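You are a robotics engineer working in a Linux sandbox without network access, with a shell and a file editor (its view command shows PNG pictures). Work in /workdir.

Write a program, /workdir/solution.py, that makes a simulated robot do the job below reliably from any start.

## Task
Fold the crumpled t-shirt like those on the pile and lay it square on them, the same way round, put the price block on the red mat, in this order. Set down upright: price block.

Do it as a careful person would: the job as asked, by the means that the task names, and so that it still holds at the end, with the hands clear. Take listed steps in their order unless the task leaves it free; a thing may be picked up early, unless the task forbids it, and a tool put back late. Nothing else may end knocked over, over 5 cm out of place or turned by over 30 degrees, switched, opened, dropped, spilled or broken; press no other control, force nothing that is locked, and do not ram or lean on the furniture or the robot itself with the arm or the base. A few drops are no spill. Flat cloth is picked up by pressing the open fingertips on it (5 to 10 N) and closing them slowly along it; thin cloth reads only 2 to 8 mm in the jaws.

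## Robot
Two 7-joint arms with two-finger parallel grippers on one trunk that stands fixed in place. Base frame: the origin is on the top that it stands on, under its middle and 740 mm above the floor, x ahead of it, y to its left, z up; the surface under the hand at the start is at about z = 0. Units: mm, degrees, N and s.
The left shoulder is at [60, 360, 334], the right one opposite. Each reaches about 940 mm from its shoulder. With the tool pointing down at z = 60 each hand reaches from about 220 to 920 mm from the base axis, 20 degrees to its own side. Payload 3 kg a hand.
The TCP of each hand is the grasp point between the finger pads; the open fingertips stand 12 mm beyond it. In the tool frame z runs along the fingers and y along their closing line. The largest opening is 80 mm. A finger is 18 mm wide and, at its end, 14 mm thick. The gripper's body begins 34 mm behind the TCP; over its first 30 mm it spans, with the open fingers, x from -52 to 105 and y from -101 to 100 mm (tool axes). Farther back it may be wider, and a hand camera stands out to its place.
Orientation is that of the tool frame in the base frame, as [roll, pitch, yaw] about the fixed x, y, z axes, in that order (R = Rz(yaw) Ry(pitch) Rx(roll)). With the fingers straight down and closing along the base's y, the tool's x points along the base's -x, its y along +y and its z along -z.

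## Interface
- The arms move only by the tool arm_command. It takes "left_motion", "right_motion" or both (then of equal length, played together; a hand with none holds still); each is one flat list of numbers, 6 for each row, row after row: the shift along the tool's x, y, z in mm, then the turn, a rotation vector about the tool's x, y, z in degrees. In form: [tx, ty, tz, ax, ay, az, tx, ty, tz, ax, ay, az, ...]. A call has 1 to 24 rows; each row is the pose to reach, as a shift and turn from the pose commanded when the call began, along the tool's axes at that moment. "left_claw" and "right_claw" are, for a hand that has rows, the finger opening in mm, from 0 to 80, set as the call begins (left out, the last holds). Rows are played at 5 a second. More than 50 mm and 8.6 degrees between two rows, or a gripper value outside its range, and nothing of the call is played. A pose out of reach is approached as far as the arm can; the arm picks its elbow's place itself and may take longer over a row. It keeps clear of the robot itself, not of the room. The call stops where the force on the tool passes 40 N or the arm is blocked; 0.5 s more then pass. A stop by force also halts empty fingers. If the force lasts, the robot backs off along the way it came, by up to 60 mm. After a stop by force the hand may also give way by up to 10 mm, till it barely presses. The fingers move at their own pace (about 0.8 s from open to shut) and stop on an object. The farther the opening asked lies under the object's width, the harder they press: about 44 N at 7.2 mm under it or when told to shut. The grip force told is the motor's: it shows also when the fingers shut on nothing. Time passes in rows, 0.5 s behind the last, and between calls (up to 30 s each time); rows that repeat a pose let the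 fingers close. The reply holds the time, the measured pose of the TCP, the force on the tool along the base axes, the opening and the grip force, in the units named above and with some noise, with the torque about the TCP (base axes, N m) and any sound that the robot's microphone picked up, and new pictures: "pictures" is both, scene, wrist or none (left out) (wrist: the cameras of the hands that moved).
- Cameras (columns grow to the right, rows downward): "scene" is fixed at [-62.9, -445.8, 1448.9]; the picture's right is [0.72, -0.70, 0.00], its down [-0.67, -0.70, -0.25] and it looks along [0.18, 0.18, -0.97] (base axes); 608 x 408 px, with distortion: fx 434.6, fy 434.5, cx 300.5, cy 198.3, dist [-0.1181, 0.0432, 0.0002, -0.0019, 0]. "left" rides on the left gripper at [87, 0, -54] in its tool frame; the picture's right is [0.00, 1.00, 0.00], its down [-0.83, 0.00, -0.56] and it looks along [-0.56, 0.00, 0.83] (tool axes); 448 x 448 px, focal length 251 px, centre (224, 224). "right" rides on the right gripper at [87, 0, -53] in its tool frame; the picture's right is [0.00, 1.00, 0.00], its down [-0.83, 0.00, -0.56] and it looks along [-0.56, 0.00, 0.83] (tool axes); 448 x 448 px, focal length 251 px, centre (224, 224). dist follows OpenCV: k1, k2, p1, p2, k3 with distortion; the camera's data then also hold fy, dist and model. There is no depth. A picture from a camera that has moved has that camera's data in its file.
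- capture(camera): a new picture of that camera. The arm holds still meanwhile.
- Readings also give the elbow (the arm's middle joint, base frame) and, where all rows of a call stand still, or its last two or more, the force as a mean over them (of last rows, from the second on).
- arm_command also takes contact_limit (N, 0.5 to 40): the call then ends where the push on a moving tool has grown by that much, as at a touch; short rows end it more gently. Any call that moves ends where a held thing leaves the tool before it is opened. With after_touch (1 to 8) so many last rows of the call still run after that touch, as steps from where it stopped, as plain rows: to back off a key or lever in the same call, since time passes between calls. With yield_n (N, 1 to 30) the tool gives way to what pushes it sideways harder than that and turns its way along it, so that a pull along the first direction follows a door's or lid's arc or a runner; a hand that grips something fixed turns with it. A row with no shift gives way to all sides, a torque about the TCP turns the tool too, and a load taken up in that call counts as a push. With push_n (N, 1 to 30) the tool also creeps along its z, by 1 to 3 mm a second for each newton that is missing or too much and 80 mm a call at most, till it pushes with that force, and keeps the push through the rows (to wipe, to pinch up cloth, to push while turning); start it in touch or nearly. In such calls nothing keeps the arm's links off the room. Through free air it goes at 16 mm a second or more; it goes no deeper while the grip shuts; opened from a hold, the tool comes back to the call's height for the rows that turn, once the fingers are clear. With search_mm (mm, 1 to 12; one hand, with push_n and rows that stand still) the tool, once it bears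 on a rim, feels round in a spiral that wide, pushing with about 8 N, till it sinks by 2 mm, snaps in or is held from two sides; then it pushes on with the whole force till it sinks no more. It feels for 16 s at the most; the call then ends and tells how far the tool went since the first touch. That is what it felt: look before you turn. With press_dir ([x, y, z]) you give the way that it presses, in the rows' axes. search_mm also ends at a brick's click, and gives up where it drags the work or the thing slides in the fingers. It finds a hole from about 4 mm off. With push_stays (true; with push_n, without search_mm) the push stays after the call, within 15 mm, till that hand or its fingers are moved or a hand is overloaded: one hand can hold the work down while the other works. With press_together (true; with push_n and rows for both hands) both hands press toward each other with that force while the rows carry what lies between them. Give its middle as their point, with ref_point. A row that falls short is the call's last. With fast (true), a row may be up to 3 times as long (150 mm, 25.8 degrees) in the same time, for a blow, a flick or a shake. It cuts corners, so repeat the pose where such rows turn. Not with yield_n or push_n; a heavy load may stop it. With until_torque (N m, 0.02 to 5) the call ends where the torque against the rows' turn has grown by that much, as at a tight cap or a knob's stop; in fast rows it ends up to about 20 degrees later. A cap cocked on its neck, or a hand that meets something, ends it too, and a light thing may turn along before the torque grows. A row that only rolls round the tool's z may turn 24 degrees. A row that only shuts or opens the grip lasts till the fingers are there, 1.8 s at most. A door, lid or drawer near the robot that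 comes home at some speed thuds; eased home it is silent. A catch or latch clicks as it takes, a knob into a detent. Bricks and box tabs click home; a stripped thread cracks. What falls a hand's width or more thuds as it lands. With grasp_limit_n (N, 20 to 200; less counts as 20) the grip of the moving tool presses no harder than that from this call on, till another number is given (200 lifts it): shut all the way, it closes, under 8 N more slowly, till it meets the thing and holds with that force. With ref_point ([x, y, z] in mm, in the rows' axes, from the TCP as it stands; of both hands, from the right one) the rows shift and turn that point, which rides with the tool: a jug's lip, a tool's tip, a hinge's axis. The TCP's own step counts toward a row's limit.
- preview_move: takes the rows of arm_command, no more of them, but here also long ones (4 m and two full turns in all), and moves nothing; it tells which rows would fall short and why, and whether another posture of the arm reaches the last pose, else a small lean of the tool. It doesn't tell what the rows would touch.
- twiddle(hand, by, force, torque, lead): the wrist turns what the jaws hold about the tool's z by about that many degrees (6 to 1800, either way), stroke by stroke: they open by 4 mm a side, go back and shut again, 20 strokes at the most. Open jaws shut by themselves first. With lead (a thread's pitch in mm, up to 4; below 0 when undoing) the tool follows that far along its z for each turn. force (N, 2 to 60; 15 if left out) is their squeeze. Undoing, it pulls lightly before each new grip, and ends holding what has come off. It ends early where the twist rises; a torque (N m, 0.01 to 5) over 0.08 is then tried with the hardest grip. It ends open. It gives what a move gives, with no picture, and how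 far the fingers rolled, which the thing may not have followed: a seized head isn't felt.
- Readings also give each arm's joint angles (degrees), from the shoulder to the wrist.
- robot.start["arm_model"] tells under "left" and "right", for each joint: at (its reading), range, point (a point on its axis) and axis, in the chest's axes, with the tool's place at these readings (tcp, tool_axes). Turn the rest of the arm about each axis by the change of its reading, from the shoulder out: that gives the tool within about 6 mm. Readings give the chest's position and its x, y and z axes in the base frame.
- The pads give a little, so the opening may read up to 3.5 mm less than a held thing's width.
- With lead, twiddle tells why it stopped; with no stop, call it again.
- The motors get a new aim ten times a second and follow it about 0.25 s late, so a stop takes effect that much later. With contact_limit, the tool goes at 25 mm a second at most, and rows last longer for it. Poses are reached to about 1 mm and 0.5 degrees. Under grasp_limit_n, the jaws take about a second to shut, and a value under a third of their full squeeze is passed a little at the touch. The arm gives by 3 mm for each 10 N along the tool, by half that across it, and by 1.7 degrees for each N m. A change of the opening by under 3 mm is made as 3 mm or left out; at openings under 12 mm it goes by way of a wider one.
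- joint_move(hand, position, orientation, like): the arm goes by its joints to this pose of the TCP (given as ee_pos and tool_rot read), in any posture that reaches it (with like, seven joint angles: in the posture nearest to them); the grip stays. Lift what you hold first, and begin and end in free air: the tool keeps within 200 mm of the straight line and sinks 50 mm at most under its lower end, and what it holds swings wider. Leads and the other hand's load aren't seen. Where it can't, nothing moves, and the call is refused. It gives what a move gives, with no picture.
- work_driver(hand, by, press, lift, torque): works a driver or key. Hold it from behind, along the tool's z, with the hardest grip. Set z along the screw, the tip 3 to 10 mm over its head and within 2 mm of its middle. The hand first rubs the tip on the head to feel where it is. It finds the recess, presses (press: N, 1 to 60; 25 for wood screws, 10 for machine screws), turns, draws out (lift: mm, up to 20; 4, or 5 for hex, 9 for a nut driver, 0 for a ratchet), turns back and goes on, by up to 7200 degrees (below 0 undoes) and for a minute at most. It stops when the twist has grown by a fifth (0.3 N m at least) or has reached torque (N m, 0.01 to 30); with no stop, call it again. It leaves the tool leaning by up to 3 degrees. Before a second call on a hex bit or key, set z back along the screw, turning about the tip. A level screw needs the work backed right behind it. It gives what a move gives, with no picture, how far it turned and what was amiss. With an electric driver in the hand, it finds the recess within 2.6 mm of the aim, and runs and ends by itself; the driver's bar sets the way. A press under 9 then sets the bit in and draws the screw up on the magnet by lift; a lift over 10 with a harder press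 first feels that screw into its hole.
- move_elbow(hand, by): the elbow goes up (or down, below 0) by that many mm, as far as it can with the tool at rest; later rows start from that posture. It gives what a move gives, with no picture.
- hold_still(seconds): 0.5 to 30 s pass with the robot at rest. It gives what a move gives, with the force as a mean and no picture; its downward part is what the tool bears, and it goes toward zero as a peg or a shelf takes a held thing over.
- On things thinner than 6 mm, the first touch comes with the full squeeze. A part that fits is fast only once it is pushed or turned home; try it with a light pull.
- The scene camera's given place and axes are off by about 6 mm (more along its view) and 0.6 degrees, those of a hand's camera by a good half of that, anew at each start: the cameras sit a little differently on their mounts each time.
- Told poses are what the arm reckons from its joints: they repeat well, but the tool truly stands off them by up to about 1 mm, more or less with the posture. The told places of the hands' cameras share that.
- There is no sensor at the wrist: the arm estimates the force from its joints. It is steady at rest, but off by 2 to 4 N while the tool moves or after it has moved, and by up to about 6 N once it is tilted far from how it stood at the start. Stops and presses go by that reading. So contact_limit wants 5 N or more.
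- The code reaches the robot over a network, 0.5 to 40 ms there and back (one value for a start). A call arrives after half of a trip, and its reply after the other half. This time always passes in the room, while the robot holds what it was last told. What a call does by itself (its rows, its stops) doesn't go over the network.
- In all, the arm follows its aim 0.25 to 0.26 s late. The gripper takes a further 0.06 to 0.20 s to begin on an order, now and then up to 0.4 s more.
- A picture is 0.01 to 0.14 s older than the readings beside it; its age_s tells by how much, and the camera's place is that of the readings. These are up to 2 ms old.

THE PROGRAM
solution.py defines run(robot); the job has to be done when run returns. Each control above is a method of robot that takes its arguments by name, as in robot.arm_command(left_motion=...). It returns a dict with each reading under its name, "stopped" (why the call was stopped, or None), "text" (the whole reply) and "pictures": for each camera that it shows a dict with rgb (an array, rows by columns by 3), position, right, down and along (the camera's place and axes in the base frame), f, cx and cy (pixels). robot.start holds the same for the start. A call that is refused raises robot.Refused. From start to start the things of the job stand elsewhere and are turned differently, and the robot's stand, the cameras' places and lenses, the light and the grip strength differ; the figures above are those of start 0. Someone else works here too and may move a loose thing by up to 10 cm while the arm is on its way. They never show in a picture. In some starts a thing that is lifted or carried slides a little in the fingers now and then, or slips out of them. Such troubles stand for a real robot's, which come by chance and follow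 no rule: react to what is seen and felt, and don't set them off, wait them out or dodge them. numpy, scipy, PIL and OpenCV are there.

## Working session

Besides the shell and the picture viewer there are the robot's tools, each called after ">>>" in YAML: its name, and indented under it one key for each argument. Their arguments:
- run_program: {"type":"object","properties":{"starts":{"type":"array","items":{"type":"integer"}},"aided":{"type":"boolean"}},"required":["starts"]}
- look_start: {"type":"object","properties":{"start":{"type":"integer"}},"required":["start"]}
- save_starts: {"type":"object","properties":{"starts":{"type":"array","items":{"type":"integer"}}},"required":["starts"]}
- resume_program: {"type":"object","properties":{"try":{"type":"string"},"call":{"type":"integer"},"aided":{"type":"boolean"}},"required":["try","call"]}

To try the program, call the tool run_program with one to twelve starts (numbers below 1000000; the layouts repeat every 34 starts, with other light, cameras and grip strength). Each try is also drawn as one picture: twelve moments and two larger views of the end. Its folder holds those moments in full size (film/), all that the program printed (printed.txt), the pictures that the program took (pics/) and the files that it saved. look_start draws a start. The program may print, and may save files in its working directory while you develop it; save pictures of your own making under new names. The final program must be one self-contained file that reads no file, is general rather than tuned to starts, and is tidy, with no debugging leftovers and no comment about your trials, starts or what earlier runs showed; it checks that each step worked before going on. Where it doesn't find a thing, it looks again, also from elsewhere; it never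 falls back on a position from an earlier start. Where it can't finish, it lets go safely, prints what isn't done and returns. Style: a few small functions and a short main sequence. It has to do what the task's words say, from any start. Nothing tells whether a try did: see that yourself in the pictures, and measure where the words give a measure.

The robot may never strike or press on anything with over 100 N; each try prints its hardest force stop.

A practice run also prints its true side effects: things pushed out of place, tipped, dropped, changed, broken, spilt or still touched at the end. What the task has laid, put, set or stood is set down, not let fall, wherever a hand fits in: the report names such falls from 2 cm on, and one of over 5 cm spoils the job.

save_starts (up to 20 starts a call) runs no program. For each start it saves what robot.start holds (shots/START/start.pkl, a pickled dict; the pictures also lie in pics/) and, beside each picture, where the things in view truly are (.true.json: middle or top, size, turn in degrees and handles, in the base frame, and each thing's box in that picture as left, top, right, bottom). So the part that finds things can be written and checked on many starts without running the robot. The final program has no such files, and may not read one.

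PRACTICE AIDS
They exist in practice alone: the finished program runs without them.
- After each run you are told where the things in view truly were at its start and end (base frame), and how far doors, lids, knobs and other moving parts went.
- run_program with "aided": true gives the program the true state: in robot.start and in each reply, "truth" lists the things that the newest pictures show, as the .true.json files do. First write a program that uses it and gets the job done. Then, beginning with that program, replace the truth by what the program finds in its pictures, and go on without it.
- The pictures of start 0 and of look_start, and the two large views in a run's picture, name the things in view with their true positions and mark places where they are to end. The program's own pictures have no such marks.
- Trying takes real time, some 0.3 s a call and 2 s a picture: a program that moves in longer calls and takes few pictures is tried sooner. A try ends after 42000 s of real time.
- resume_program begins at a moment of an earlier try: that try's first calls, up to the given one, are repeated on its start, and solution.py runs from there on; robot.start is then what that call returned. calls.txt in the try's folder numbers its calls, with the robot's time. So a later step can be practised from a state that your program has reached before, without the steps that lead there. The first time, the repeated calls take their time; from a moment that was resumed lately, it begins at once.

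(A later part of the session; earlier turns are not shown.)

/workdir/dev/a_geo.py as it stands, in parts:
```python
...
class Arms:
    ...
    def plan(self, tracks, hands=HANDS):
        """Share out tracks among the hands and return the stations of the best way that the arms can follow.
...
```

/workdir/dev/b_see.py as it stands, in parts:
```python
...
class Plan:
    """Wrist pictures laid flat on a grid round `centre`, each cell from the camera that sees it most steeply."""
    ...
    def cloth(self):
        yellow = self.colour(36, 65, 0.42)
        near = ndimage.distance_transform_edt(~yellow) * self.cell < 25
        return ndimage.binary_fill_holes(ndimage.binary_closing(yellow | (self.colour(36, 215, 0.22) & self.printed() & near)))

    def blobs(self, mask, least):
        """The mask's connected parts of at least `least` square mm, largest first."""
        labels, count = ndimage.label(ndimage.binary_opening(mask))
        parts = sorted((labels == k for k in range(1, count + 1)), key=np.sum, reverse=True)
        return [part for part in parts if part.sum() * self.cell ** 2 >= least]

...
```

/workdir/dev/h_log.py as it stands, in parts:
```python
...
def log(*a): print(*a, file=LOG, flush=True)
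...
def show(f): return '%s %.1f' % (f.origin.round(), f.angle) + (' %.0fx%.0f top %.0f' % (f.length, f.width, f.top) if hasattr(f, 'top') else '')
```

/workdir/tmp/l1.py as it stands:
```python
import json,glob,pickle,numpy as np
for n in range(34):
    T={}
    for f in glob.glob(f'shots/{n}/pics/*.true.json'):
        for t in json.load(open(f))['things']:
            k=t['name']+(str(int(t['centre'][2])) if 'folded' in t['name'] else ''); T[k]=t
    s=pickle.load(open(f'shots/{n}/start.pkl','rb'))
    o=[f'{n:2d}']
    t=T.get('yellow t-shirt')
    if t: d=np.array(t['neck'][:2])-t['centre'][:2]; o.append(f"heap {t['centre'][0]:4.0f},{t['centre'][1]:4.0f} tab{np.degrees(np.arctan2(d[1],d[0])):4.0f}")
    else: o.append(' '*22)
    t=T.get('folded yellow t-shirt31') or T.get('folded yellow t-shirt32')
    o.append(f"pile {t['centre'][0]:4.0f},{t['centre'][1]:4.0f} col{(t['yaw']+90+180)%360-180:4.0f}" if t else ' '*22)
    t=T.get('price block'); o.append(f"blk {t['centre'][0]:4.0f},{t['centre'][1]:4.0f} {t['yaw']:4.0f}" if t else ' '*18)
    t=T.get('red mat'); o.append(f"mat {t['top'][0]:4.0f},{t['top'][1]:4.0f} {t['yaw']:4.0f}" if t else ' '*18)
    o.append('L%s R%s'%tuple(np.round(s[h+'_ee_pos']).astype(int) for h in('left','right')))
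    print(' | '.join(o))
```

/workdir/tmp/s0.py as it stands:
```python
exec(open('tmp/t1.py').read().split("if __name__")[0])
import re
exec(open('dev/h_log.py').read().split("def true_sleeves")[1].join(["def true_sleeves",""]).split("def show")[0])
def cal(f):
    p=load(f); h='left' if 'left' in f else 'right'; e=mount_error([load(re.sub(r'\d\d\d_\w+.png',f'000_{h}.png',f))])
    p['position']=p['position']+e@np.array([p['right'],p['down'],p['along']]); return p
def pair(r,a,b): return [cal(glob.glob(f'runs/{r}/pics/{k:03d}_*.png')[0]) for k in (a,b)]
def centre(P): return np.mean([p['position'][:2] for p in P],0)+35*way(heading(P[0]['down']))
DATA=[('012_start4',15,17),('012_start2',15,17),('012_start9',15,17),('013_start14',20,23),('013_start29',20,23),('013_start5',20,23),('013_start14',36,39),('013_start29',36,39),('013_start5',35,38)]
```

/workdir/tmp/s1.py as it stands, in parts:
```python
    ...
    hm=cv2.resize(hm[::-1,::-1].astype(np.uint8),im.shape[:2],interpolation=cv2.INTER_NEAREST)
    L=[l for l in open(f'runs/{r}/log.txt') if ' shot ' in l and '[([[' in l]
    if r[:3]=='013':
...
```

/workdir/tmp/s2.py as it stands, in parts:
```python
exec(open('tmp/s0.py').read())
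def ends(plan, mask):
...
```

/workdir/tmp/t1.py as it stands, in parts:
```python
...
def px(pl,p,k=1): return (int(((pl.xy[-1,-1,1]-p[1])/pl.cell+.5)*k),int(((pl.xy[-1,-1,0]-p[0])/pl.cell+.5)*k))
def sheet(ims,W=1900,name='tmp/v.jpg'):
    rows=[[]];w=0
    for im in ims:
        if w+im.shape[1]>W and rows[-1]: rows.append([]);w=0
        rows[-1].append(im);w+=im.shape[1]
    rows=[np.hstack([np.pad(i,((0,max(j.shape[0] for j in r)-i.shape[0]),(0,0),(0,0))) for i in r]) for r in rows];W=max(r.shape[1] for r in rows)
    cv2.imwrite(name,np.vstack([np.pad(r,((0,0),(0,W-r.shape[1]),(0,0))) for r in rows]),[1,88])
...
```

```bash
cd /workdir; python3 tmp/l1.py; cat tmp/t1.py; cat tmp/looks.py; cat tmp/p1.py; cat tmp/m2.py; ls runs; nproc
```

```text
 0 | heap  201, -65 tab   2 |                        | blk   71,-716  -60 | mat   25,-575  -90 | L[557 -60 356] R[  70 -780  300]
 1 | heap  180, -62 tab -16 |                        | blk   25,-738 -172 | mat   25,-575  -90 | L[544 -36 347] R[  69 -780  335]
 2 | heap  143,  95 tab-169 | pile   61, 572 col 167 | blk  382, 768   27 | mat  375, 575   90 | L[ 69 780 270] R[553  90 335]
 3 | heap  166,-113 tab -27 |                        | blk  132,-719 -151 | mat   25,-575  -90 | L[553 -90 340] R[  69 -779  323]
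 4 | heap  188, -71 tab  -6 | pile  250,-614 col  22 | blk   10,-755  105 | mat   25,-575  -90 | L[570 -98 295] R[ 193 -758  286]
 5 | heap  196,  23 tab-174 | pile  158, 601 col-157 | blk  390, 743  -70 | mat  375, 575   90 | L[192 758 326] R[630  29 279]
 6 | heap  210, -62 tab -21 | pile  248,-493 col   5 | blk   93,-698  -29 | mat   25,-575  -90 | L[534  -3 356] R[  68 -779  240]
 7 | heap  161,  88 tab 175 | pile  145, 568 col 162 | blk  374, 684  -89 | mat  375, 575   90 | L[364 497 266] R[556  65 312]
 8 | heap  238,-102 tab  -6 | pile  279,-558 col  20 | blk  -21,-793  -71 | mat   25,-575  -90 | L[549 -36 359] R[ 193 -758  319]
 9 | heap  288,-385 tab 151 |                        | blk  453, 296    5 | mat  425, 125   90 | L[610 141 347] R[ 526 -300  302]
10 | heap  282,-309 tab 158 |                        | blk  416, 347  -55 | mat  425, 225   90 | L[594 252 312] R[ 493 -196  344]
11 | heap  213,-135 tab -23 |                        | blk   44,-687   74 | mat   25,-575  -90 | L[554 -76 289] R[  69 -780  348]
12 | heap  315,-203 tab 145 | pile  273, 151 col 173 | blk  436, 358  -60 | mat  425, 225   90 | L[611 230 312] R[ 619 -188  285]
13 | heap  249,-111 tab -21 |                        | blk   45,-767   48 | mat   25,-575  -90 | L[ 511 -100  331] R[  69 -780  332]
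14 | heap  204, -81 tab  -1 | pile  352,-546 col -16 | blk  116,-693  145 | mat   25,-575  -90 | L[553 -88 336] R[  69 -780  276]
15 | heap  206, -46 tab  -7 | pile  274,-512 col  13 | blk  -17,-713 -150 | mat   25,-575  -90 | L[ 562 -112  315] R[ 193 -758  266]
16 | heap  181,-131 tab  -3 | pile  235,-560 col  -2 | blk   74,-712 -175 | mat   25,-575  -90 | L[547 -58 294] R[  69 -780  278]
17 | heap  266, 122 tab 179 | pile  177, 593 col 148 | blk  326, 787  147 | mat  375, 575   90 | L[ 69 780 261] R[485  22 332]
18 | heap  228,-106 tab -35 | pile  199,-587 col -32 | blk  -10,-831 -147 | mat   25,-575  -90 | L[542  -8 337] R[ 193 -759  368]
19 | heap  235, -67 tab -14 | pile  349,-563 col -19 | blk  144,-635   40 | mat   25,-575  -90 | L[519 -32 289] R[  69 -780  277]
20 | heap  121, 106 tab 159 | pile   43, 563 col 172 | blk  273, 655  165 | mat  275, 525   90 | L[ 69 780 291] R[556  62 331]
21 | heap  286,  -9 tab 174 | pile  185, 596 col-174 | blk  392, 667  -30 | mat  425, 525   90 | L[325 421 342] R[554  85 296]
22 | heap  247,-140 tab   6 |                        | blk   24,-717 -107 | mat   25,-575  -90 | L[485  -3 260] R[  68 -780  346]
23 | heap  302,-274 tab-176 |                        | blk  456, 343   89 | mat  425, 225   90 | L[569 287 323] R[ 573 -160  295]
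24 | heap  170, 127 tab 177 | pile  148, 555 col 178 | blk  386, 724   60 | mat  375, 575   90 | L[356 550 258] R[636  72 281]
25 | heap  299,-268 tab 169 |                        | blk  368, 365 -135 | mat  425, 225   90 | L[595 297 284] R[ 602 -182  318]
26 | heap  209,-124 tab   4 |                        | blk   78,-752 -153 | mat   25,-575  -90 | L[485 -21 261] R[  69 -780  368]
27 | heap  168,  60 tab 154 | pile  127, 640 col-169 | blk  345, 818 -127 | mat  325, 575   90 | L[ 70 780 367] R[485  22 276]
28 | heap  185, 102 tab 179 | pile  170, 565 col 156 | blk  407, 815  102 | mat  375, 575   90 | L[369 530 341] R[575  79 345]
29 | heap  221, -32 tab   5 | pile  283,-537 col  21 | blk   65,-742   76 | mat   25,-575  -90 | L[556 -14 302] R[  69 -780  281]
30 | heap  211, -80 tab -25 | pile  276,-559 col   8 | blk  139,-735  119 | mat   25,-575  -90 | L[580 -27 311] R[  69 -779  279]
31 | heap  182, 112 tab 161 | pile   68, 590 col-167 | blk  352, 732  -16 | mat  375, 575   90 | L[374 558 329] R[557  58 300]
32 | heap  263, 155 tab-175 | pile  186, 603 col-158 | blk  401, 729   59 | mat  375, 575   90 | L[458 491 355] R[477  92 358]
33 | heap  303,  66 tab 151 | pile  204, 548 col-159 | blk  331, 747   28 | mat  425, 525   90 | L[ 69 780 367] R[558  40 360]
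import sys,json,glob
exec(open('dev/a_geo.py').read()); exec(open('dev/b_see.py').read())
def load(f):
    p=json.load(open(f[:-4]+'.json')); p={k:np.array(v) if isinstance(v,list) else v for k,v in p.items()}
    p['rgb']=cv2.imread(f)[:,:,::-1]; return p
def show(pl,mask=None,k=1):
    im=np.clip(pl.rgb*255,0,255).astype(np.uint8)[:,:,::-1].copy()
    if mask is not None: im[mask&~ndimage.binary_erosion(mask)]=(255,0,0)
    return cv2.resize(im[::-1,::-1],None,fx=k,fy=k,interpolation=cv2.INTER_CUBIC)
def px(pl,p,k=1): return (int(((pl.xy[-1,-1,1]-p[1])/pl.cell+.5)*k),int(((pl.xy[-1,-1,0]-p[0])/pl.cell+.5)*k))
def sheet(ims,W=1900,name='tmp/v.jpg'):
    rows=[[]];w=0
    for im in ims:
        if w+im.shape[1]>W and rows[-1]: rows.append([]);w=0
        rows[-1].append(im);w+=im.shape[1]
    rows=[np.hstack([np.pad(i,((0,max(j.shape[0] for j in r)-i.shape[0]),(0,0),(0,0))) for i in r]) for r in rows];W=max(r.shape[1] for r in rows)
    cv2.imwrite(name,np.vstack([np.pad(r,((0,0),(0,W-r.shape[1]),(0,0))) for r in rows]),[1,88])
if __name__=='__main__':
  import time
  for f,d in (('011_start13/pics/021_left',80),('011_start14/pics/021_left',80),('011_start19/pics/021_left',80),('009_start14/pics/062_left',230),('009_start14/pics/079_left',230)):
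    t=time.time(); pl=Plan([load('runs/'+f+'.png')],(400,0),350); m=pl.blobs(pl.cloth(),5000)[0]
    fr,w,fill=hem_frame(pl.xy[m],180,d,2); print(fr.origin.round(),fr.angle,round(w),round(fill,3),round(time.time()-t,2))
# looks.py run... : every pair of pictures laid flat
exec(open('tmp/t1.py').read().split("if __name__")[0])
ims=[]; skip=int(sys.argv[1]); K=float(sys.argv[2])
for r in sys.argv[3:]:
    fs=[f for f in sorted(glob.glob(f'runs/{r}/pics/*.png')) if '/000_' not in f and 'scene' not in f]
    for a,b in list(zip(fs[::2],fs[1::2]))[skip:]:
        P=[load(a),load(b)]; two=a[-8:]!=b[-8:]
        c=np.mean([p['position'][:2] for p in P],0)
        if not two: c=c+35*way(heading(P[0]['down']))
        half=290 if two else 190
        pl=Plan(P,c,half,cell=half/150/K,z=4 if two else 30); im=show(pl)
        for x in range(-100,800,100):
            for y in range(-900,1000,100): cv2.circle(im,px(pl,(x,y)),1,(0,0,255),-1)
        cv2.putText(im,'%s %s (%d,%d)'%(r[:3]+r[9:],a.split('/')[-1][:3],*c),(4,14),0,.45,(255,255,255),1); ims.append(im)
sheet(ims,1920)
# p1.py z K run picA picB [run picA picB ...] : pair laid flat
exec(open('tmp/t1.py').read().split("if __name__")[0])
z=float(sys.argv[1]); K=float(sys.argv[2]); ims=[]; A=sys.argv[3:]
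for r,a,b in zip(A[::3],A[1::3],A[2::3]):
    P=[load(glob.glob(f'runs/{r}/pics/{int(k):03d}_*.png')[0]) for k in (a,b)]
    c=np.mean([p['position'][:2] for p in P],0)+35*way(heading(P[0]['down']))
    pl=Plan(P,c,170,cell=1/K,z=z); im=show(pl)
    for x in range(-100,800,50):
        for y in range(-900,1000,50): cv2.circle(im,px(pl,(x,y)),1+(x%100==0 and y%100==0),(0,0,255),-1)
    cv2.putText(im,'%s %s (%d,%d)'%(r,a,*c),(4,14),0,.45,(255,255,255),1); ims.append(im)
sheet(ims,1920)
import sys,glob,cv2,numpy as np,os
H=int(sys.argv[1]); rows=[[]];w=0
for f in sys.argv[2:]:
    im=cv2.imread(f); im=cv2.resize(im,None,fx=H/im.shape[0],fy=H/im.shape[0],interpolation=cv2.INTER_CUBIC if H>im.shape[0] else cv2.INTER_AREA)
    cv2.putText(im,f.replace('runs/','').replace('pics/','')[:-4][-30:],(3,16),0,.5,(0,0,255),1)
    if w+im.shape[1]>1800: rows.append([]);w=0
    rows[-1].append(im);w+=im.shape[1]
rows=[np.hstack(r) for r in rows];W=max(r.shape[1] for r in rows)
cv2.imwrite('tmp/v.jpg',np.vstack([np.pad(r,((0,0),(0,W-r.shape[1]),(0,0))) for r in rows]),[1,90])
002_start1
004_start3
005_start3
006_start17
006_start21
006_start32
006_start33
007_start0
007_start13
007_start14
007_start16
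007_start19
007_start8
008_start13
008_start14
008_start19
009_start14
010_start14
011_start0
011_start13
011_start14
011_start16
011_start19
011_start8
012_start2
012_start4
012_start9
013_start14
013_start29
013_start5
014_start14
015_start14
016_start14
017_start14
018_start14
019_start14
020_start14
021_start14
022_start14
023_start14
2
```

```bash
cd /workdir; python3 tmp/s2.py; ls runs/013_start14/pics/*.png | wc -l; head -c 1500 runs/013_start14/printed.txt; ls runs/013_start14
```

```text
012_start4 677.0 0.059 702.0 0.038
012_start2 471.0 0.078 670.0 0.005
012_start9 517.0 0.021 350.0 0.008
013_start14 683.0 0.109 706.0 0.041
013_start29 679.0 0.076 704.0 0.044
013_start5 469.0 0.089 702.0 0.006
29
calls.txt
film
film.png
log.txt
pics
printed.txt
solution.py
```

```bash
cd /workdir; python3 tmp/looks.py 0 1.2 013_start14 013_start29 013_start5; cut -c1-190 runs/013_start14/log.txt | head -130
```

```text
2 arm 21  t=5.5 real=20  l[330 640 480] F[ 1  0 -2] o59.9 r[ 329 -641  480] F[ 0 -1 -1] o59.9
3 shot left [([[138, -74, 2], [182, -155, 2], [217, -176, 1], [146, -7, 1]], [305.0, -83.0, 2.0], 0.2, 73.0)]
4 shot right [([[138, -74, 2], [182, -155, 2], [217, -176, 1], [146, -7, 1]], [305.0, -83.0, 2.0], 0.2, 73.0)]
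6 arm 12  t=9.3 real=34  l[331 230 450] F[ 0  0 -1] o59.9 r[ 330 -230  449] F[ 0  0 -1] o59.9
7 shot left [([[138, -74, 2], [182, -155, 2], [217, -176, 1], [146, -7, 1]], [305.0, -83.0, 2.0], 0.2, 73.0)]
8 shot right [([[138, -74, 2], [182, -155, 2], [217, -176, 1], [146, -7, 1]], [305.0, -83.0, 2.0], 0.2, 73.0)]
10 arm 20  t=14.1 real=43  l[329 640 480] F[ 0  0 -2] o59.9 r[ 350 -597  328] F[0 1 0] o59.9
11 shot right [([[138, -74, 2], [182, -155, 2], [217, -176, 1], [146, -7, 1]], [305.0, -83.0, 2.0], 0.2, 73.0)]
13 arm 4  t=15.5 real=47  l[330 640 481] F[ 0  0 -2] o59.9 r[ 405 -540  331] F[0 1 0] o59.9
14 shot right [([[138, -74, 2], [182, -155, 2], [217, -176, 1], [146, -7, 1]], [305.0, -83.0, 2.0], 0.2, 73.0)]
pile [ 352. -544.] -16.6 223x184 top 34 heap [205. -81.] bench [595.   0.] 180.0 {'yellow t-shirt': ([204.0, -81.0, 28.0], None), 'price block': ([116.0, -693.0, 17.0], 145.0), 'red mat': (N
16 arm 12  t=19.1 real=53  l[330 640 480] F[ 0  0 -1] o59.9 r[ 250 -107  289] F[1 1 0] o59.9
17 shot right [([[138, -74, 2], [182, -155, 2], [217, -176, 1], [146, -7, 1]], [305.0, -83.0, 2.0], 0.2, 73.0)]
19 arm 4  t=20.5 real=56  l[331 640 480] F[ 0  0 -2] o59.9 r[223 -32 291] F[ 1  0 -1] o59.9
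20 shot right [([[138, -74, 2], [182, -155, 2], [217, -176, 1], [146, -7, 1]], [305.0, -83.0, 2.0], 0.2, 73.0)]
23 arm 23  t=25.9 real=65  l[204 -81 130] F[0 0 0] o79.9 r[ 333 -640  478] F[ 1  1 -1] o79.9
24 arm 4  t=27.2 real=77  l[205 -82  31] F[0 2 4] o79.9 r[ 333 -640  479] F[ 1  2 -1] o79.9
25 arm 1  t=29.6 real=137  l[205 -82  31] F[0 0 6] o20.8 r[ 333 -640  479] F[ 1  1 -1] o79.9
26 arm 6  t=31.3 real=182  l[387  -6  36] F[-2  0  0] o19.7 r[ 333 -640  479] F[ 1  2 -1] o79.9
27 arm 5  t=33.4 real=222  l[386  -6 136] F[ 0  0 -3] o79.9 r[ 333 -640  479] F[ 1  2 -1] o79.9
29 arm 21  t=38.9 real=238  l[334 639 480] F[ 1 -1 -4] o79.9 r[431 -30 291] F[-1  0 -1] o79.9
30 shot right [([[335, 30, 2], [340, -66, 1], [351, -95, 1], [365, 94, 2]], [464.0, -68.0, 2.0], 0.2, 69.0)]
32 arm 4  t=41.0 real=242  l[330 640 480] F[ 1 -1 -3] o79.9 r[402  44 290] F[ 1  0 -1] o79.9
33 shot right [([[335, 30, 2], [340, -66, 1], [351, -95, 1], [365, 94, 2]], [464.0, -68.0, 2.0], 0.2, 69.0)]
34 preview left hand would fall short: row 3 (row 3: the arm would meet the other arm; short by 115.0 mm and 8.0 degrees; no clear posture reaches the last pose from here) | right hand would
35 preview left hand would fall short: row 6, 9, 10, 11, 12, 13, 14 (row 6: the arm would meet the other arm; short by 180.0 mm and 17.0 degrees; no clear posture reaches the last pose from 
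38 arm 18  t=45.8 real=266  l[340 109 122] F[0 1 0] o59.9 r[ 342 -100  120] F[ 0  2 -1] o59.9
39 arm 5  t=47.3 real=285  l[340 110  20] F[-1  0  0] o59.9 r[ 341 -101   20] F[ 0  0 -1] o59.9
40 arm 3 push_n t=48.4 real=302  l[340 110  15] F[0 0 3] o59.9 r[ 342 -100   15] F[1 1 1] o59.9
41 arm 3  t=50.1 real=330  l[340 109  15] F[1 1 4] o2.7 r[ 342 -100   15] F[1 1 2] o3.0
42 arm 14  t=53.4 real=371  l[471 235 330] F[-1  0  0] o2.4 r[ 469 -234  331] F[ 0  1 -1] o3.0
43 arm 6 contact_limit t=55.7 real=393 stopped in row 5 (left hand): the force on the tool changed by as much l[470 269 329] F[-1 -3  0] o2.4 r[ 469 -268  330] F[ 0  4 -1] o3.0
44 arm 11  t=58.9 real=427  l[280 222  59] F[ 0  0 -1] o2.4 r[ 281 -223   60] F[ 0  1 -2] o3.0
45 arm 5  t=61.3 real=444  l[279 222 160] F[ 0  0 -2] o60.2 r[ 281 -222  160] F[ 1  0 -1] o59.9
47 arm 8  t=63.4 real=448  l[396 149 401] F[-1  2 -1] o60.2 r[ 394 -149  400] F[ 0  0 -1] o59.9
48 shot left [([[449, 174, 2], [447, -143, 2], [293, -227, 1], [289, 236, 7]], [276.0, 0.0, 6.0], 0.53, 36.0)]
49 shot right [([[449, 174, 2], [447, -143, 2], [293, -227, 1], [289, 236, 7]], [276.0, 0.0, 6.0], 0.53, 36.0)]
hem [458.  10.] 179.0 318 0.968
52 arm 8  t=66.6 real=454  l[455 151 119] F[0 0 0] o34.3 r[ 450 -132  119] F[2 0 0] o34.0
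53 arm 4  t=67.9 real=462  l[454 152  20] F[-1  0  0] o34.3 r[ 448 -130   21] F[ 0  1 -1] o34.0
54 arm 3 push_n t=69.0 real=475  l[454 151  15] F[-1  0  3] o34.3 r[ 450 -130   14] F[-1 -1 10] o34.3
55 arm 4  t=70.3 real=491  l[438 151  15] F[2 1 1] o1.9 r[ 434 -131   15] F[2 1 4] o2.2
56 arm 18  t=75.6 real=555  l[126 141 429] F[ 0  1 -2] o1.9 r[ 124 -141  428] F[ 0 -1 -1] o1.9
57 arm 16  t=80.0 real=607  l[570 144  27] F[-1  1 -1] o1.9 r[ 570 -143   25] F[ 0  1 -1] o1.9
58 arm 5  t=82.1 real=619  l[570 144 128] F[-1  0 -1] o33.8 r[ 569 -143  126] F[ 0  1 -2] o34.0
60 arm 10  t=84.6 real=624  l[396 149 400] F[ 3  0 -1] o33.8 r[ 395 -151  400] F[ 1  0 -1] o34.0
61 shot left [([[576, 161, 4], [574, -158, 10], [271, -175, 1], [255, 171, 7]], [155.0, -10.0, 2.0], 0.93, 31.0)]
62 shot right [([[576, 161, 4], [574, -158, 10], [271, -175, 1], [255, 171, 7]], [155.0, -10.0, 2.0], 0.93, 31.0)]
flat [581.  -4.] 180.0 324 0.993 436.0
  grip 42 139 84
  grip 350 169 84
65 arm 16  t=88.8 real=633  l[ 230 -189  118] F[1 2 1] o36.7 r[ 539 -161  121] F[-1  0  0] o37.0
66 arm 4  t=90.1 real=643  l[ 232 -191   22] F[0 1 2] o36.7 r[ 539 -161   22] F[ 1  1 -1] o37.0
67 arm 3 push_n t=91.2 real=657  l[ 231 -191   19] F[0 1 2] o36.7 r[ 540 -161   15] F[0 0 4] o36.7
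68 arm 4  t=92.5 real=677  l[ 231 -173   19] F[ 0 -2  1] o4.1 r[ 539 -144   15] F[-2 -1  3] o2.4
69 arm 12  t=95.4 real=722  l[231 -16  28] F[0 0 0] o4.1 r[538 -45  26] F[ 0  0 -1] o2.4
70 arm 5  t=97.3 real=745  l[232 -16 128] F[ 0 -1 -2] o30.0 r[539 -46 125] F[ 0  1 -2] o30.5
72 arm 16  t=101.1 real=751  l[396 149 400] F[-1 -1 -1] o30.0 r[ 396 -149  401] F[ 0  0 -2] o30.5
73 shot left [([[576, 161, 4], [562, -36, 18], [269, -26, 12], [255, 171, 7]], [156.0, -12.0, 2.0], 0.72, 40.0)]
74 shot right [([[576, 161, 4], [562, -36, 18], [269, -26, 12], [255, 171, 7]], [156.0, -12.0, 2.0], 0.72, 40.0)]
one side [583.  31.] 180.5 255 0.986
  grip 42 -102 -50
  grip 314 -147 -50
77 arm 15  t=107.7 real=765  l[542 153 122] F[0 0 0] o36.2 r[265 194 122] F[ 1  0 -1] o36.5
78 arm 5  t=109.2 real=776  l[539 150  21] F[1 0 0] o36.2 r[269 194  21] F[0 0 0] o36.5
79 arm 3 push_n t=110.3 real=792  l[542 151  15] F[0 1 2] o35.9 r[268 193  17] F[2 0 7] o36.7
80 arm 4  t=111.7 real=817  l[541 133  15] F[0 3 2] o2.4 r[267 176  17] F[0 2 7] o3.0
81 arm 12  t=114.6 real=859  l[541  39  26] F[ 0  0 -2] o2.4 r[270  -9  25] F[0 2 0] o3.0
82 arm 5  t=116.3 real=885  l[542  40 126] F[ 0  0 -2] o30.2 r[270  -9 124] F[ 1  1 -1] o30.0
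84 arm 12  t=119.6 real=893  l[396 150 400] F[ 1  0 -2] o30.2 r[ 396 -150  400] F[ 0  1 -1] o30.0
85 shot left [([[571, 31, 12], [563, -30, 18], [270, -37, 13], [271, 20, 17]], [158.0, -13.0, 2.0], 0.5, 37.0)]
86 shot right [([[571, 31, 12], [563, -30, 18], [270, -37, 13], [271, 20, 17]], [158.0, -13.0, 2.0], 0.5, 37.0)]
strip [584.   0.] 181.0 181 0.966 430 111
89 arm 10  t=123.1 real=903  l[180  67 126] F[-1  0 -1] o60.2 r[184 -72 126] F[ 0  1 -1] o59.9
90 arm 6  t=126.6 real=917  l[181  66  25] F[0 0 1] o60.2 r[183 -72  25] F[ 0  0 -1] o59.9
91 arm 4 push_n t=127.9 real=935  l[180  67  21] F[0 0 1] o60.2 r[183 -72  18] F[0 1 0] o59.9
92 arm 5  t=130.3 real=978  l[210  68  22] F[0 0 1] o4.9 r[213 -71  19] F[0 1 2] o7.3
93 arm 13  t=133.7 real=1046  l[472  71  41] F[0 0 1] o4.9 r[474 -66  42] F[ 0  1 -1] o7.0
94 arm 5  t=135.7 real=1079  l[472  71 141] F[-1  0 -3] o43.7 r[474 -67 141] F[ 0  1 -1] o44.0
96 arm 8  t=138.6 real=1099  l[395 149 400] F[ 2  0 -1] o43.7 r[ 396 -150  400] F[ 1  1 -1] o44.0
97 shot left [([[572, 30, 12], [563, -28, 18], [477, -39, 12], [484, 33, 15]], [456.0, -11.0, 36.0], 0.25, 70.0)]
98 shot right [([[572, 30, 12], [563, -28, 18], [477, -39, 12], [484, 33, 15]], [456.0, -11.0, 36.0], 0.25, 70.0)]
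100 arm 13  t=142.6 real=1106  l[331 639 481] F[ 0  0 -2] o43.7 r[526 -30 330] F[-1  0 -1] o44.0
101 shot right [([[572, 30, 12], [563, -28, 18], [477, -39, 12], [484, 33, 15]], [456.0, -11.0, 36.0], 0.25, 70.0)]
103 arm 4  t=144.7 real=1111  l[329 641 481] F[ 1  0 -2] o43.7 r[498  48 330] F[ 0  0 -1] o44.0
104 shot right [([[572, 30, 12], [563, -28, 18], [477, -39, 12], [484, 33, 15]], [456.0, -11.0, 36.0], 0.25, 70.0)]
packet [474.   2.] 0.0 208x180 top 28
107 arm 8  t=147.8 real=1118  l[329 640 480] F[ 0  1 -2] o59.7 r[475 -70 142] F[-1  1 -2] o59.9
108 arm 4  t=149.1 real=1128  l[329 640 480] F[ 0  1 -2] o59.7 r[473 -70  41] F[0 0 0] o59.9
109 arm 7 push_n t=151.0 real=1157  l[329 640 480] F[ 0  1 -2] o59.7 r[474 -68  28] F[0 1 0] o59.9
110 arm 5  t=152.5 real=1185  l[329 640 480] F[ 0  1 -2] o59.7 r[474 -38  28] F[0 0 3] o6.8
111 arm 23  t=157.8 real=1284  l[329 640 479] F[ 0  1 -2] o59.7 r[ 342 -584   64] F[0 3 1] o7.0
112 arm 5  t=160.1 real=1322  l[330 640 479] F[-1  1 -3] o59.7 r[ 342 -584  164] F[ 1  1 -2] o59.7
114 arm 8  t=162.2 real=1329  l[330 640 480] F[-1  1 -3] o59.7 r[ 347 -598  330] F[ 0  1 -1] o59.7
115 shot right [([[407, -304, 13], [446, -348, 18], [418, -458, 51], [387, -463, 57]], [336.0, -536.0, 73.0], 0.33, 114.0)]
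117 arm 4  t=163.8 real=1332  l[330 640 480] F[-1  1 -2] o59.7 r[ 405 -538  330] F[-1  0 -1] o59.7
118 shot right [([[407, -304, 13], [446, -348, 18], [418, -458, 51], [387, -463, 57]], [336.0, -536.0, 73.0], 0.33, 114.0)]
120 arm 12  t=167.0 real=1337  l[330 640 480] F[-1  0 -2] o59.7 r[  82 -733  199] F[1 1 0] o59.7
121 shot right [([[407, -304, 13], [446, -348, 18], [418, -458, 51], [387, -463, 57]], [336.0, -536.0, 73.0], 0.33, 114.0)]
123 arm 4  t=168.5 real=1341  l[330 640 480] F[-1  0 -2] o59.7 r[ 161 -720  200] F[-1  1 -1] o59.7
124 shot right [([[407, -304, 13], [446, -348, 18], [418, -458, 51], [387, -463, 57]], [336.0, -536.0, 73.0], 0.33, 114.0)]
```

View /workdir/tmp/v.jpg

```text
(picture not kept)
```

```bash
cd /workdir; grep -h "shot" runs/013_start14/log.txt | sed -n '8p;10p'; grep -h "shot" runs/013_start29/log.txt | sed -n '8p;10p'; grep -h "shot" runs/013_start5/log.txt | sed -n '8p;10p'; for s in 14 29 5; do grep push_n runs/013_start$s/log.txt | head -1|cut -c1-150; done
cat > tmp/s3.py <<'E'
exec(open('tmp/s0.py').read())
def lobes(plan, mask):
    bulk = ndimage.distance_transform_edt(ndimage.distance_transform_edt(mask) * plan.cell < 50) * plan.cell - 50
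    heights, found = plan.heights(), []
    for part in plan.blobs(mask & (bulk > 4), 150):
        tip = part & (bulk > 0.5 * bulk[part].max())
        found.append((plan.xy[tip].mean(axis=0), part.sum() * 4, np.median(heights[part]), bulk[part].max(), part))
    return found
ims=[]
G={6:[(340,109),(342,-100)]}
for i,(r,a,b) in enumerate(DATA):
    P=pair(r,a,b); c=centre(P); pl=Plan(P,c,160,2.0,z=10); m=pl.blobs(pl.cloth(),5000)[0]; im=show(pl,None,k=3.6)
    for xy,area,h,out,part in lobes(pl,m):
        for q in pl.xy[part&~ndimage.binary_erosion(part)]: cv2.circle(im,px(pl,q,3.6),1,(0,0,255),-1)
        cv2.circle(im,px(pl,xy,3.6),5,(255,0,0),-1)
        cv2.putText(im,'h%d a%d o%d'%(h,area,out),px(pl,xy+[-12,30],3.6),0,.5,(255,255,255),1)
    if i>=6:
        l=[l for l in open(f'runs/{r}/log.txt') if 'push_n' in l][0]
        for g in re.findall(r'[lr]\[ *(-?\d+) +(-?\d+)',l): cv2.circle(im,px(pl,np.array(g,float),3.6),6,(0,255,0),2)
    ims.append(im)
sheet(ims,1800)
E
python3 tmp/s3.py
```

```text
20 shot right [([[138, -74, 2], [182, -155, 2], [217, -176, 1], [146, -7, 1]], [305.0, -83.0, 2.0], 0.2, 73.0)]
33 shot right [([[335, 30, 2], [340, -66, 1], [351, -95, 1], [365, 94, 2]], [464.0, -68.0, 2.0], 0.2, 69.0)]
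20 shot right [([[156, -32, 2], [208, -108, 2], [245, -126, 1], [156, 35, 1]], [323.0, -23.0, 2.0], 0.21, 73.0)]
33 shot right [([[344, 34, 2], [343, -62, 1], [359, -96, 1], [369, 97, 1]], [470.0, -66.0, 3.0], 0.2, 68.0)]
20 shot left [([[261, 25, 2], [208, 99, 2], [171, 116, 1], [262, -42, 1]], [94.0, 13.0, 2.0], 0.2, 73.0)]
33 shot left [([[317, -34, 2], [324, 67, 4], [321, 98, 1], [279, -87, 1]], [168.0, 88.0, 3.0], 0.23, 65.0)]
40 arm 3 push_n t=48.4 real=302  l[340 110  15] F[0 0 3] o59.9 r[ 342 -100   15] F[1 1 1] o59.9
40 arm 3 push_n t=47.5 real=298  l[343 112  17] F[1 1 2] o59.4 r[ 349 -102   15] F[1 1 2] o60.1
40 arm 3 push_n t=45.1 real=362  l[331 103  15] F[ 1 -1  6] o60.0 r[ 302 -106   17] F[ 1 -1  0] o60.0
```

View /workdir/tmp/v.jpg

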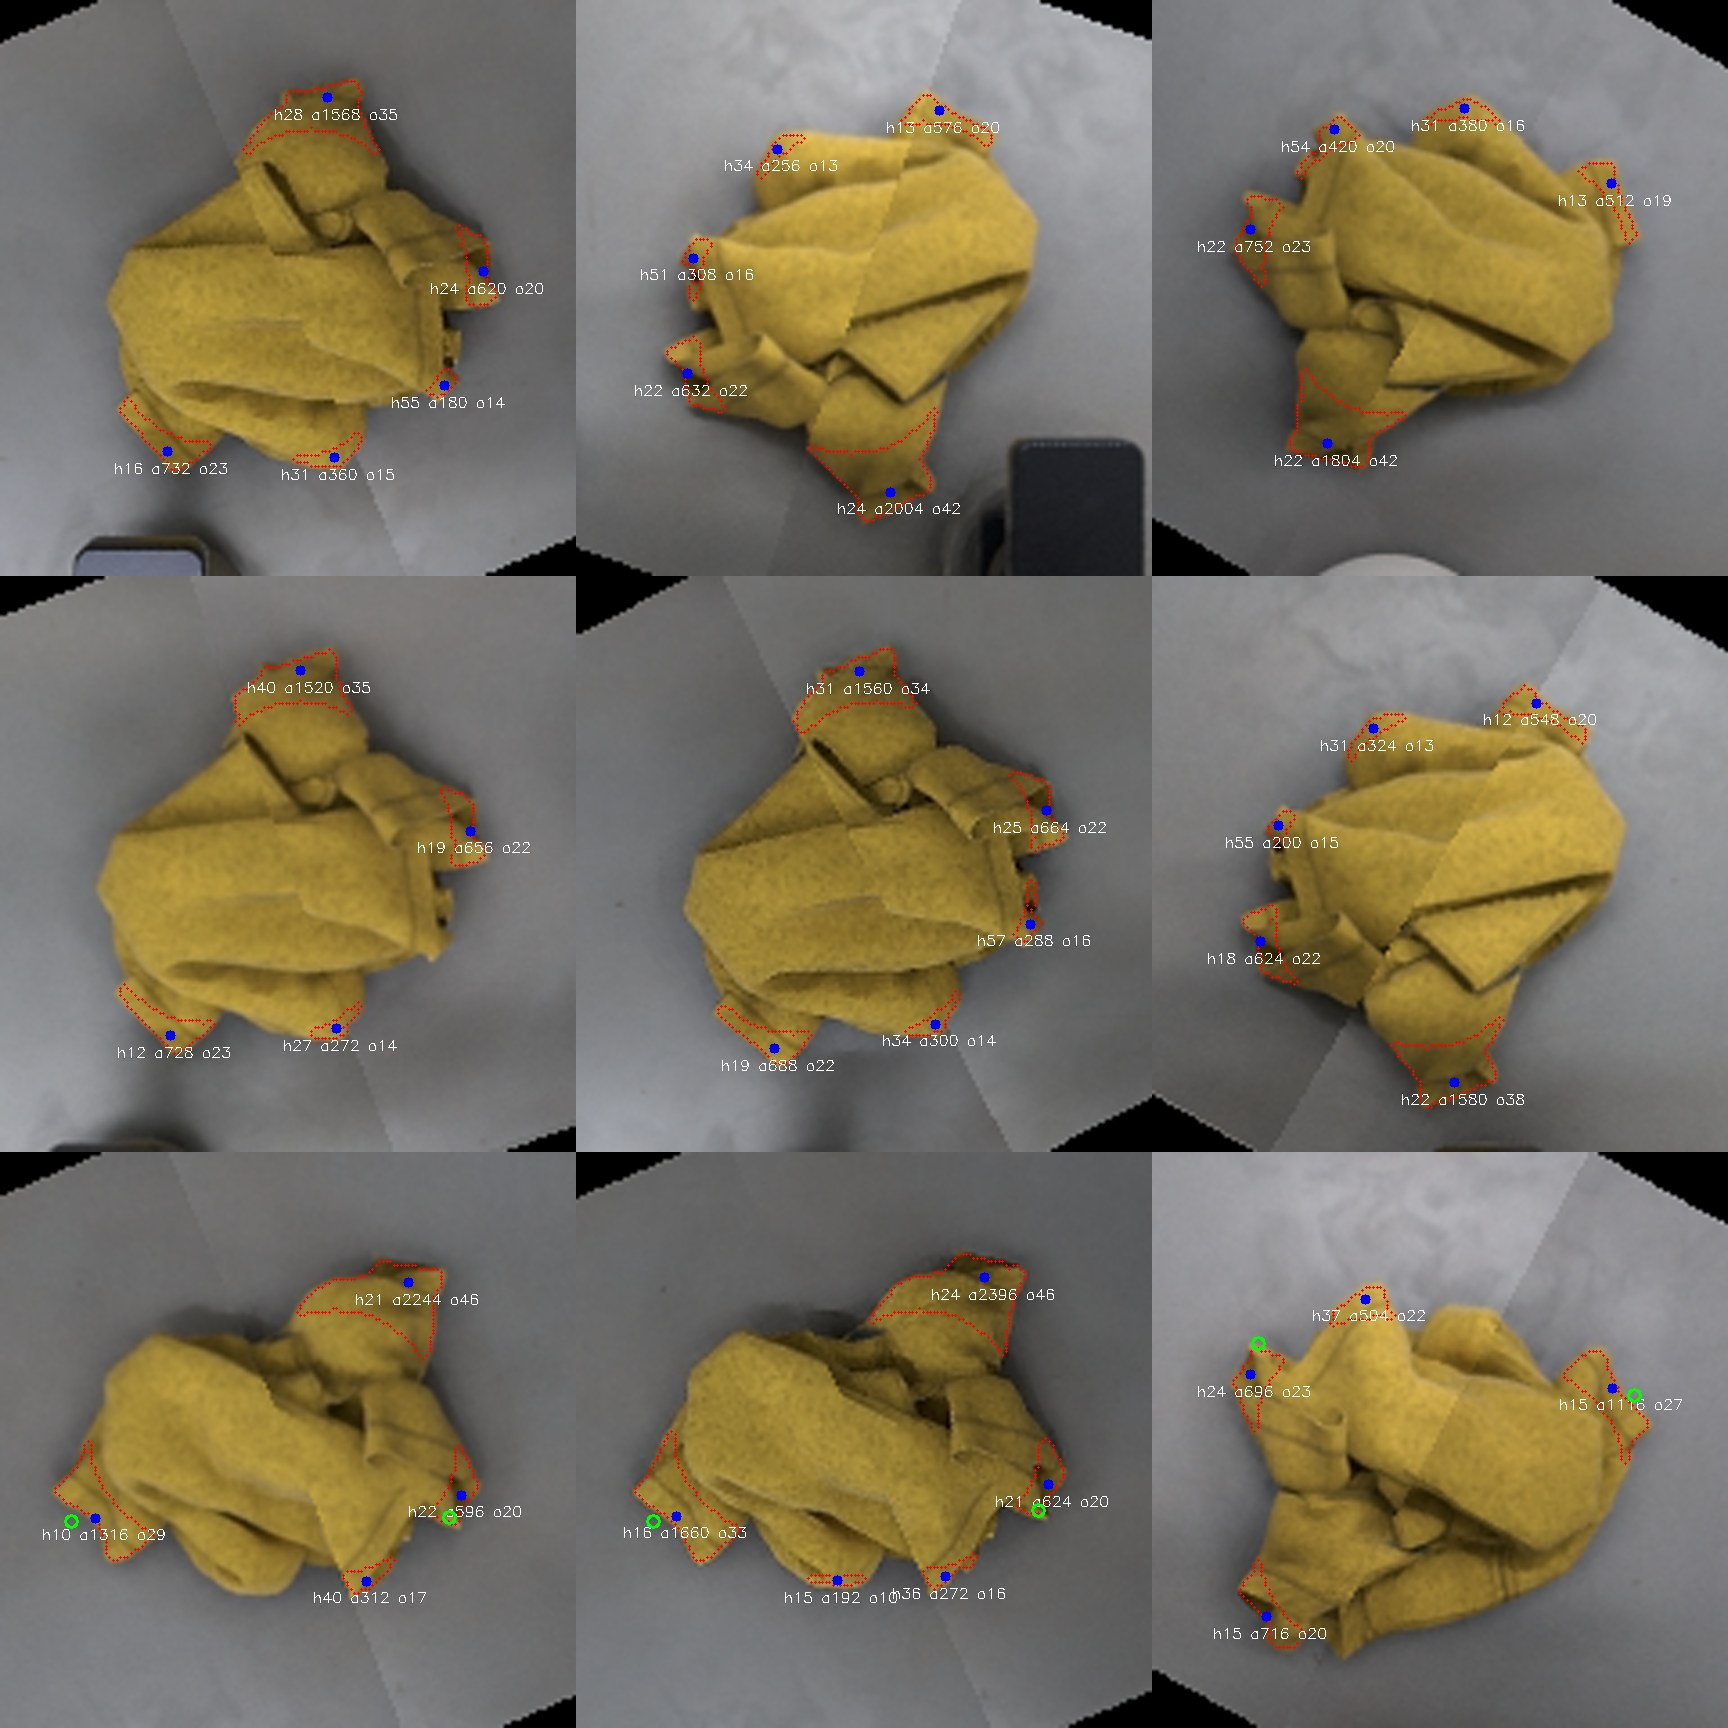

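```bash
cd /workdir; ls runs/023_start14/pics/*.png | tail -14 | xargs -n1 basename | tr '\n' ' '; cut -c1-170 runs/023_start14/log.txt | grep -v shot | tail -32; python3 tmp/p1.py 25 1.8 023_start14 145 148;  cp tmp/v.jpg tmp/a1.jpg; python3 tmp/p1.py 55 1.8 023_start14 167 170; cp tmp/v.jpg tmp/a2.jpg; python3 tmp/m2.py 600 tmp/a1.jpg tmp/a2.jpg $(ls runs/023_start14/pics/*.png | tail -1)
```

```text
106_right.png 128_left.png 129_right.png 145_right.png 148_right.png 157_left.png 159_left.png 161_left.png 167_right.png 170_right.png 174_right.png      ['left hand out of reach, approached as far as the arm can: row 1']
18 mov 0 hand,by t=151.6 real=37  l(392 150 403) F0 o30.2 j15,134,0 r(396 -151 400) F-1 o30.0 j13,134,0
     ['right hand out of reach, approached as far as the arm can: row 1']
strip [583.  -1.] 180.0 182 0.966 382 70 [201. -71.] [563. -71.]
strip [583.  -1.] 180.0 182 0.966 382 -68 [201.  67.] [563.  67.]
23 arm 10  t=154.8 real=43  l(215 81 121) F1 o50.2 j25,166,33 r(211 -86 122) F-1 o50.0 j22,167,33
24 mov 0 hand,by t=155.6 real=44  l(214 82 122) F0 o50.2 j25,166,33 r(212 -87 122) F-2 o50.0 j22,167,33
     ['right hand out of reach, approached as far as the arm can: row 1']
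25 mov 0 hand,by t=156.4 real=45  l(214 82 122) F0 o50.2 j25,166,33 r(212 -87 122) F-2 o50.0 j22,167,33
     ['left hand out of reach, approached as far as the arm can: row 1']
26 arm 7  t=159.6 real=57  l(176 67 21) F0 o50.2 j7,167,20 r(176 -70 21) F0 o50.0 j4,166,22
27 arm 5 push_n t=161.1 real=72  l(176 66 16) F6 o50.2 j5,166,20 r(176 -70 16) F9 o49.7 j3,166,23
28 arm 5  t=162.6 real=92  l(201 66 17) F7 o4.3 j4,165,18 r(201 -70 16) F13 o5.4 j2,165,20
29 arm 20  t=167.9 real=172  l(563 70 32) F1 o4.1 j8,120,-2 r(563 -72 29) F1 o4.3 j31,120,-29
30 arm 9  t=171.0 real=225  l(595 66 140) F-2 o18.1 j-12,128,-13 r(595 -71 142) F-2 o17.8 j14,127,-41
32 arm 19  t=176.1 real=241  l(331 640 479) F-1 o18.1 j-29,133,-33 r(535 -26 329) F-1 o17.8 j27,96,-3
35 arm 4  t=178.2 real=245  l(329 640 480) F-2 o18.1 j-28,133,-34 r(508 49 330) F0 o17.8 j32,90,-5
packet [523.  -1.] 2.7 233x181 top 28
tow (-90, 0, 240, 0, 129, 0, -3, 26)
39 arm 13  t=182.5 real=254  l(439 210 302) F-1 o59.4 j-5,147,2 r(528 -84 123) F-1 o60.2 j24,131,-1
40 mov 0 hand,by t=183.3 real=255  l(439 210 301) F-1 o59.4 j-5,147,3 r(528 -85 123) F-1 o60.2 j24,131,-1
     ['right hand out of reach, approached as far as the arm can: row 1']
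41 arm 4  t=184.6 real=266  l(439 210 302) F-1 o59.4 j-5,147,3 r(527 -86 22) F0 o60.2 j17,128,-7
42 arm 5 push_n t=186.1 real=296  l(439 210 302) F-1 o59.4 j-5,147,3 r(528 -84 18) F8 o60.2 j16,128,-7
43 arm 5  t=188.1 real=332  l(439 210 302) F-1 o59.4 j-5,147,3 r(527 -54 21) F10 o8.6 j16,125,-7
45 arm 6  t=189.9 real=360  l(439 210 301) F-1 o59.4 j-5,147,3 r(416 -55 27) F1 o7.6 j8,141,-13
47 arm 4  t=191.2 real=382  l(439 210 302) F-1 o59.4 j-5,147,3 r(527 -52 31) F0 o7.3 j8,122,-11
49 arm 24  t=196.5 real=475  l(439 210 301) F-1 o59.4 j-5,148,3 r(331 -617 69) F2 o7.6 j-14,159,12
50 arm 8  t=198.8 real=509  l(439 210 301) F-1 o59.4 j-5,147,3 r(326 -635 172) F-1 o29.4 j-21,158,-8
52 arm 8  t=201.0 real=514  l(440 210 300) F-1 o59.4 j-6,148,3 r(348 -599 329) F0 o29.4 j-9,138,-1
55 arm 4  t=202.3 real=517  l(440 210 299) F0 o59.4 j-5,147,3 r(404 -540 331) F0 o29.4 j-4,135,3
58 arm 20  t=206.9 real=525  l(440 210 300) F-1 o59.4 j-5,148,2 r(280 -796 169) F0 o29.4 j-30,125,24
```

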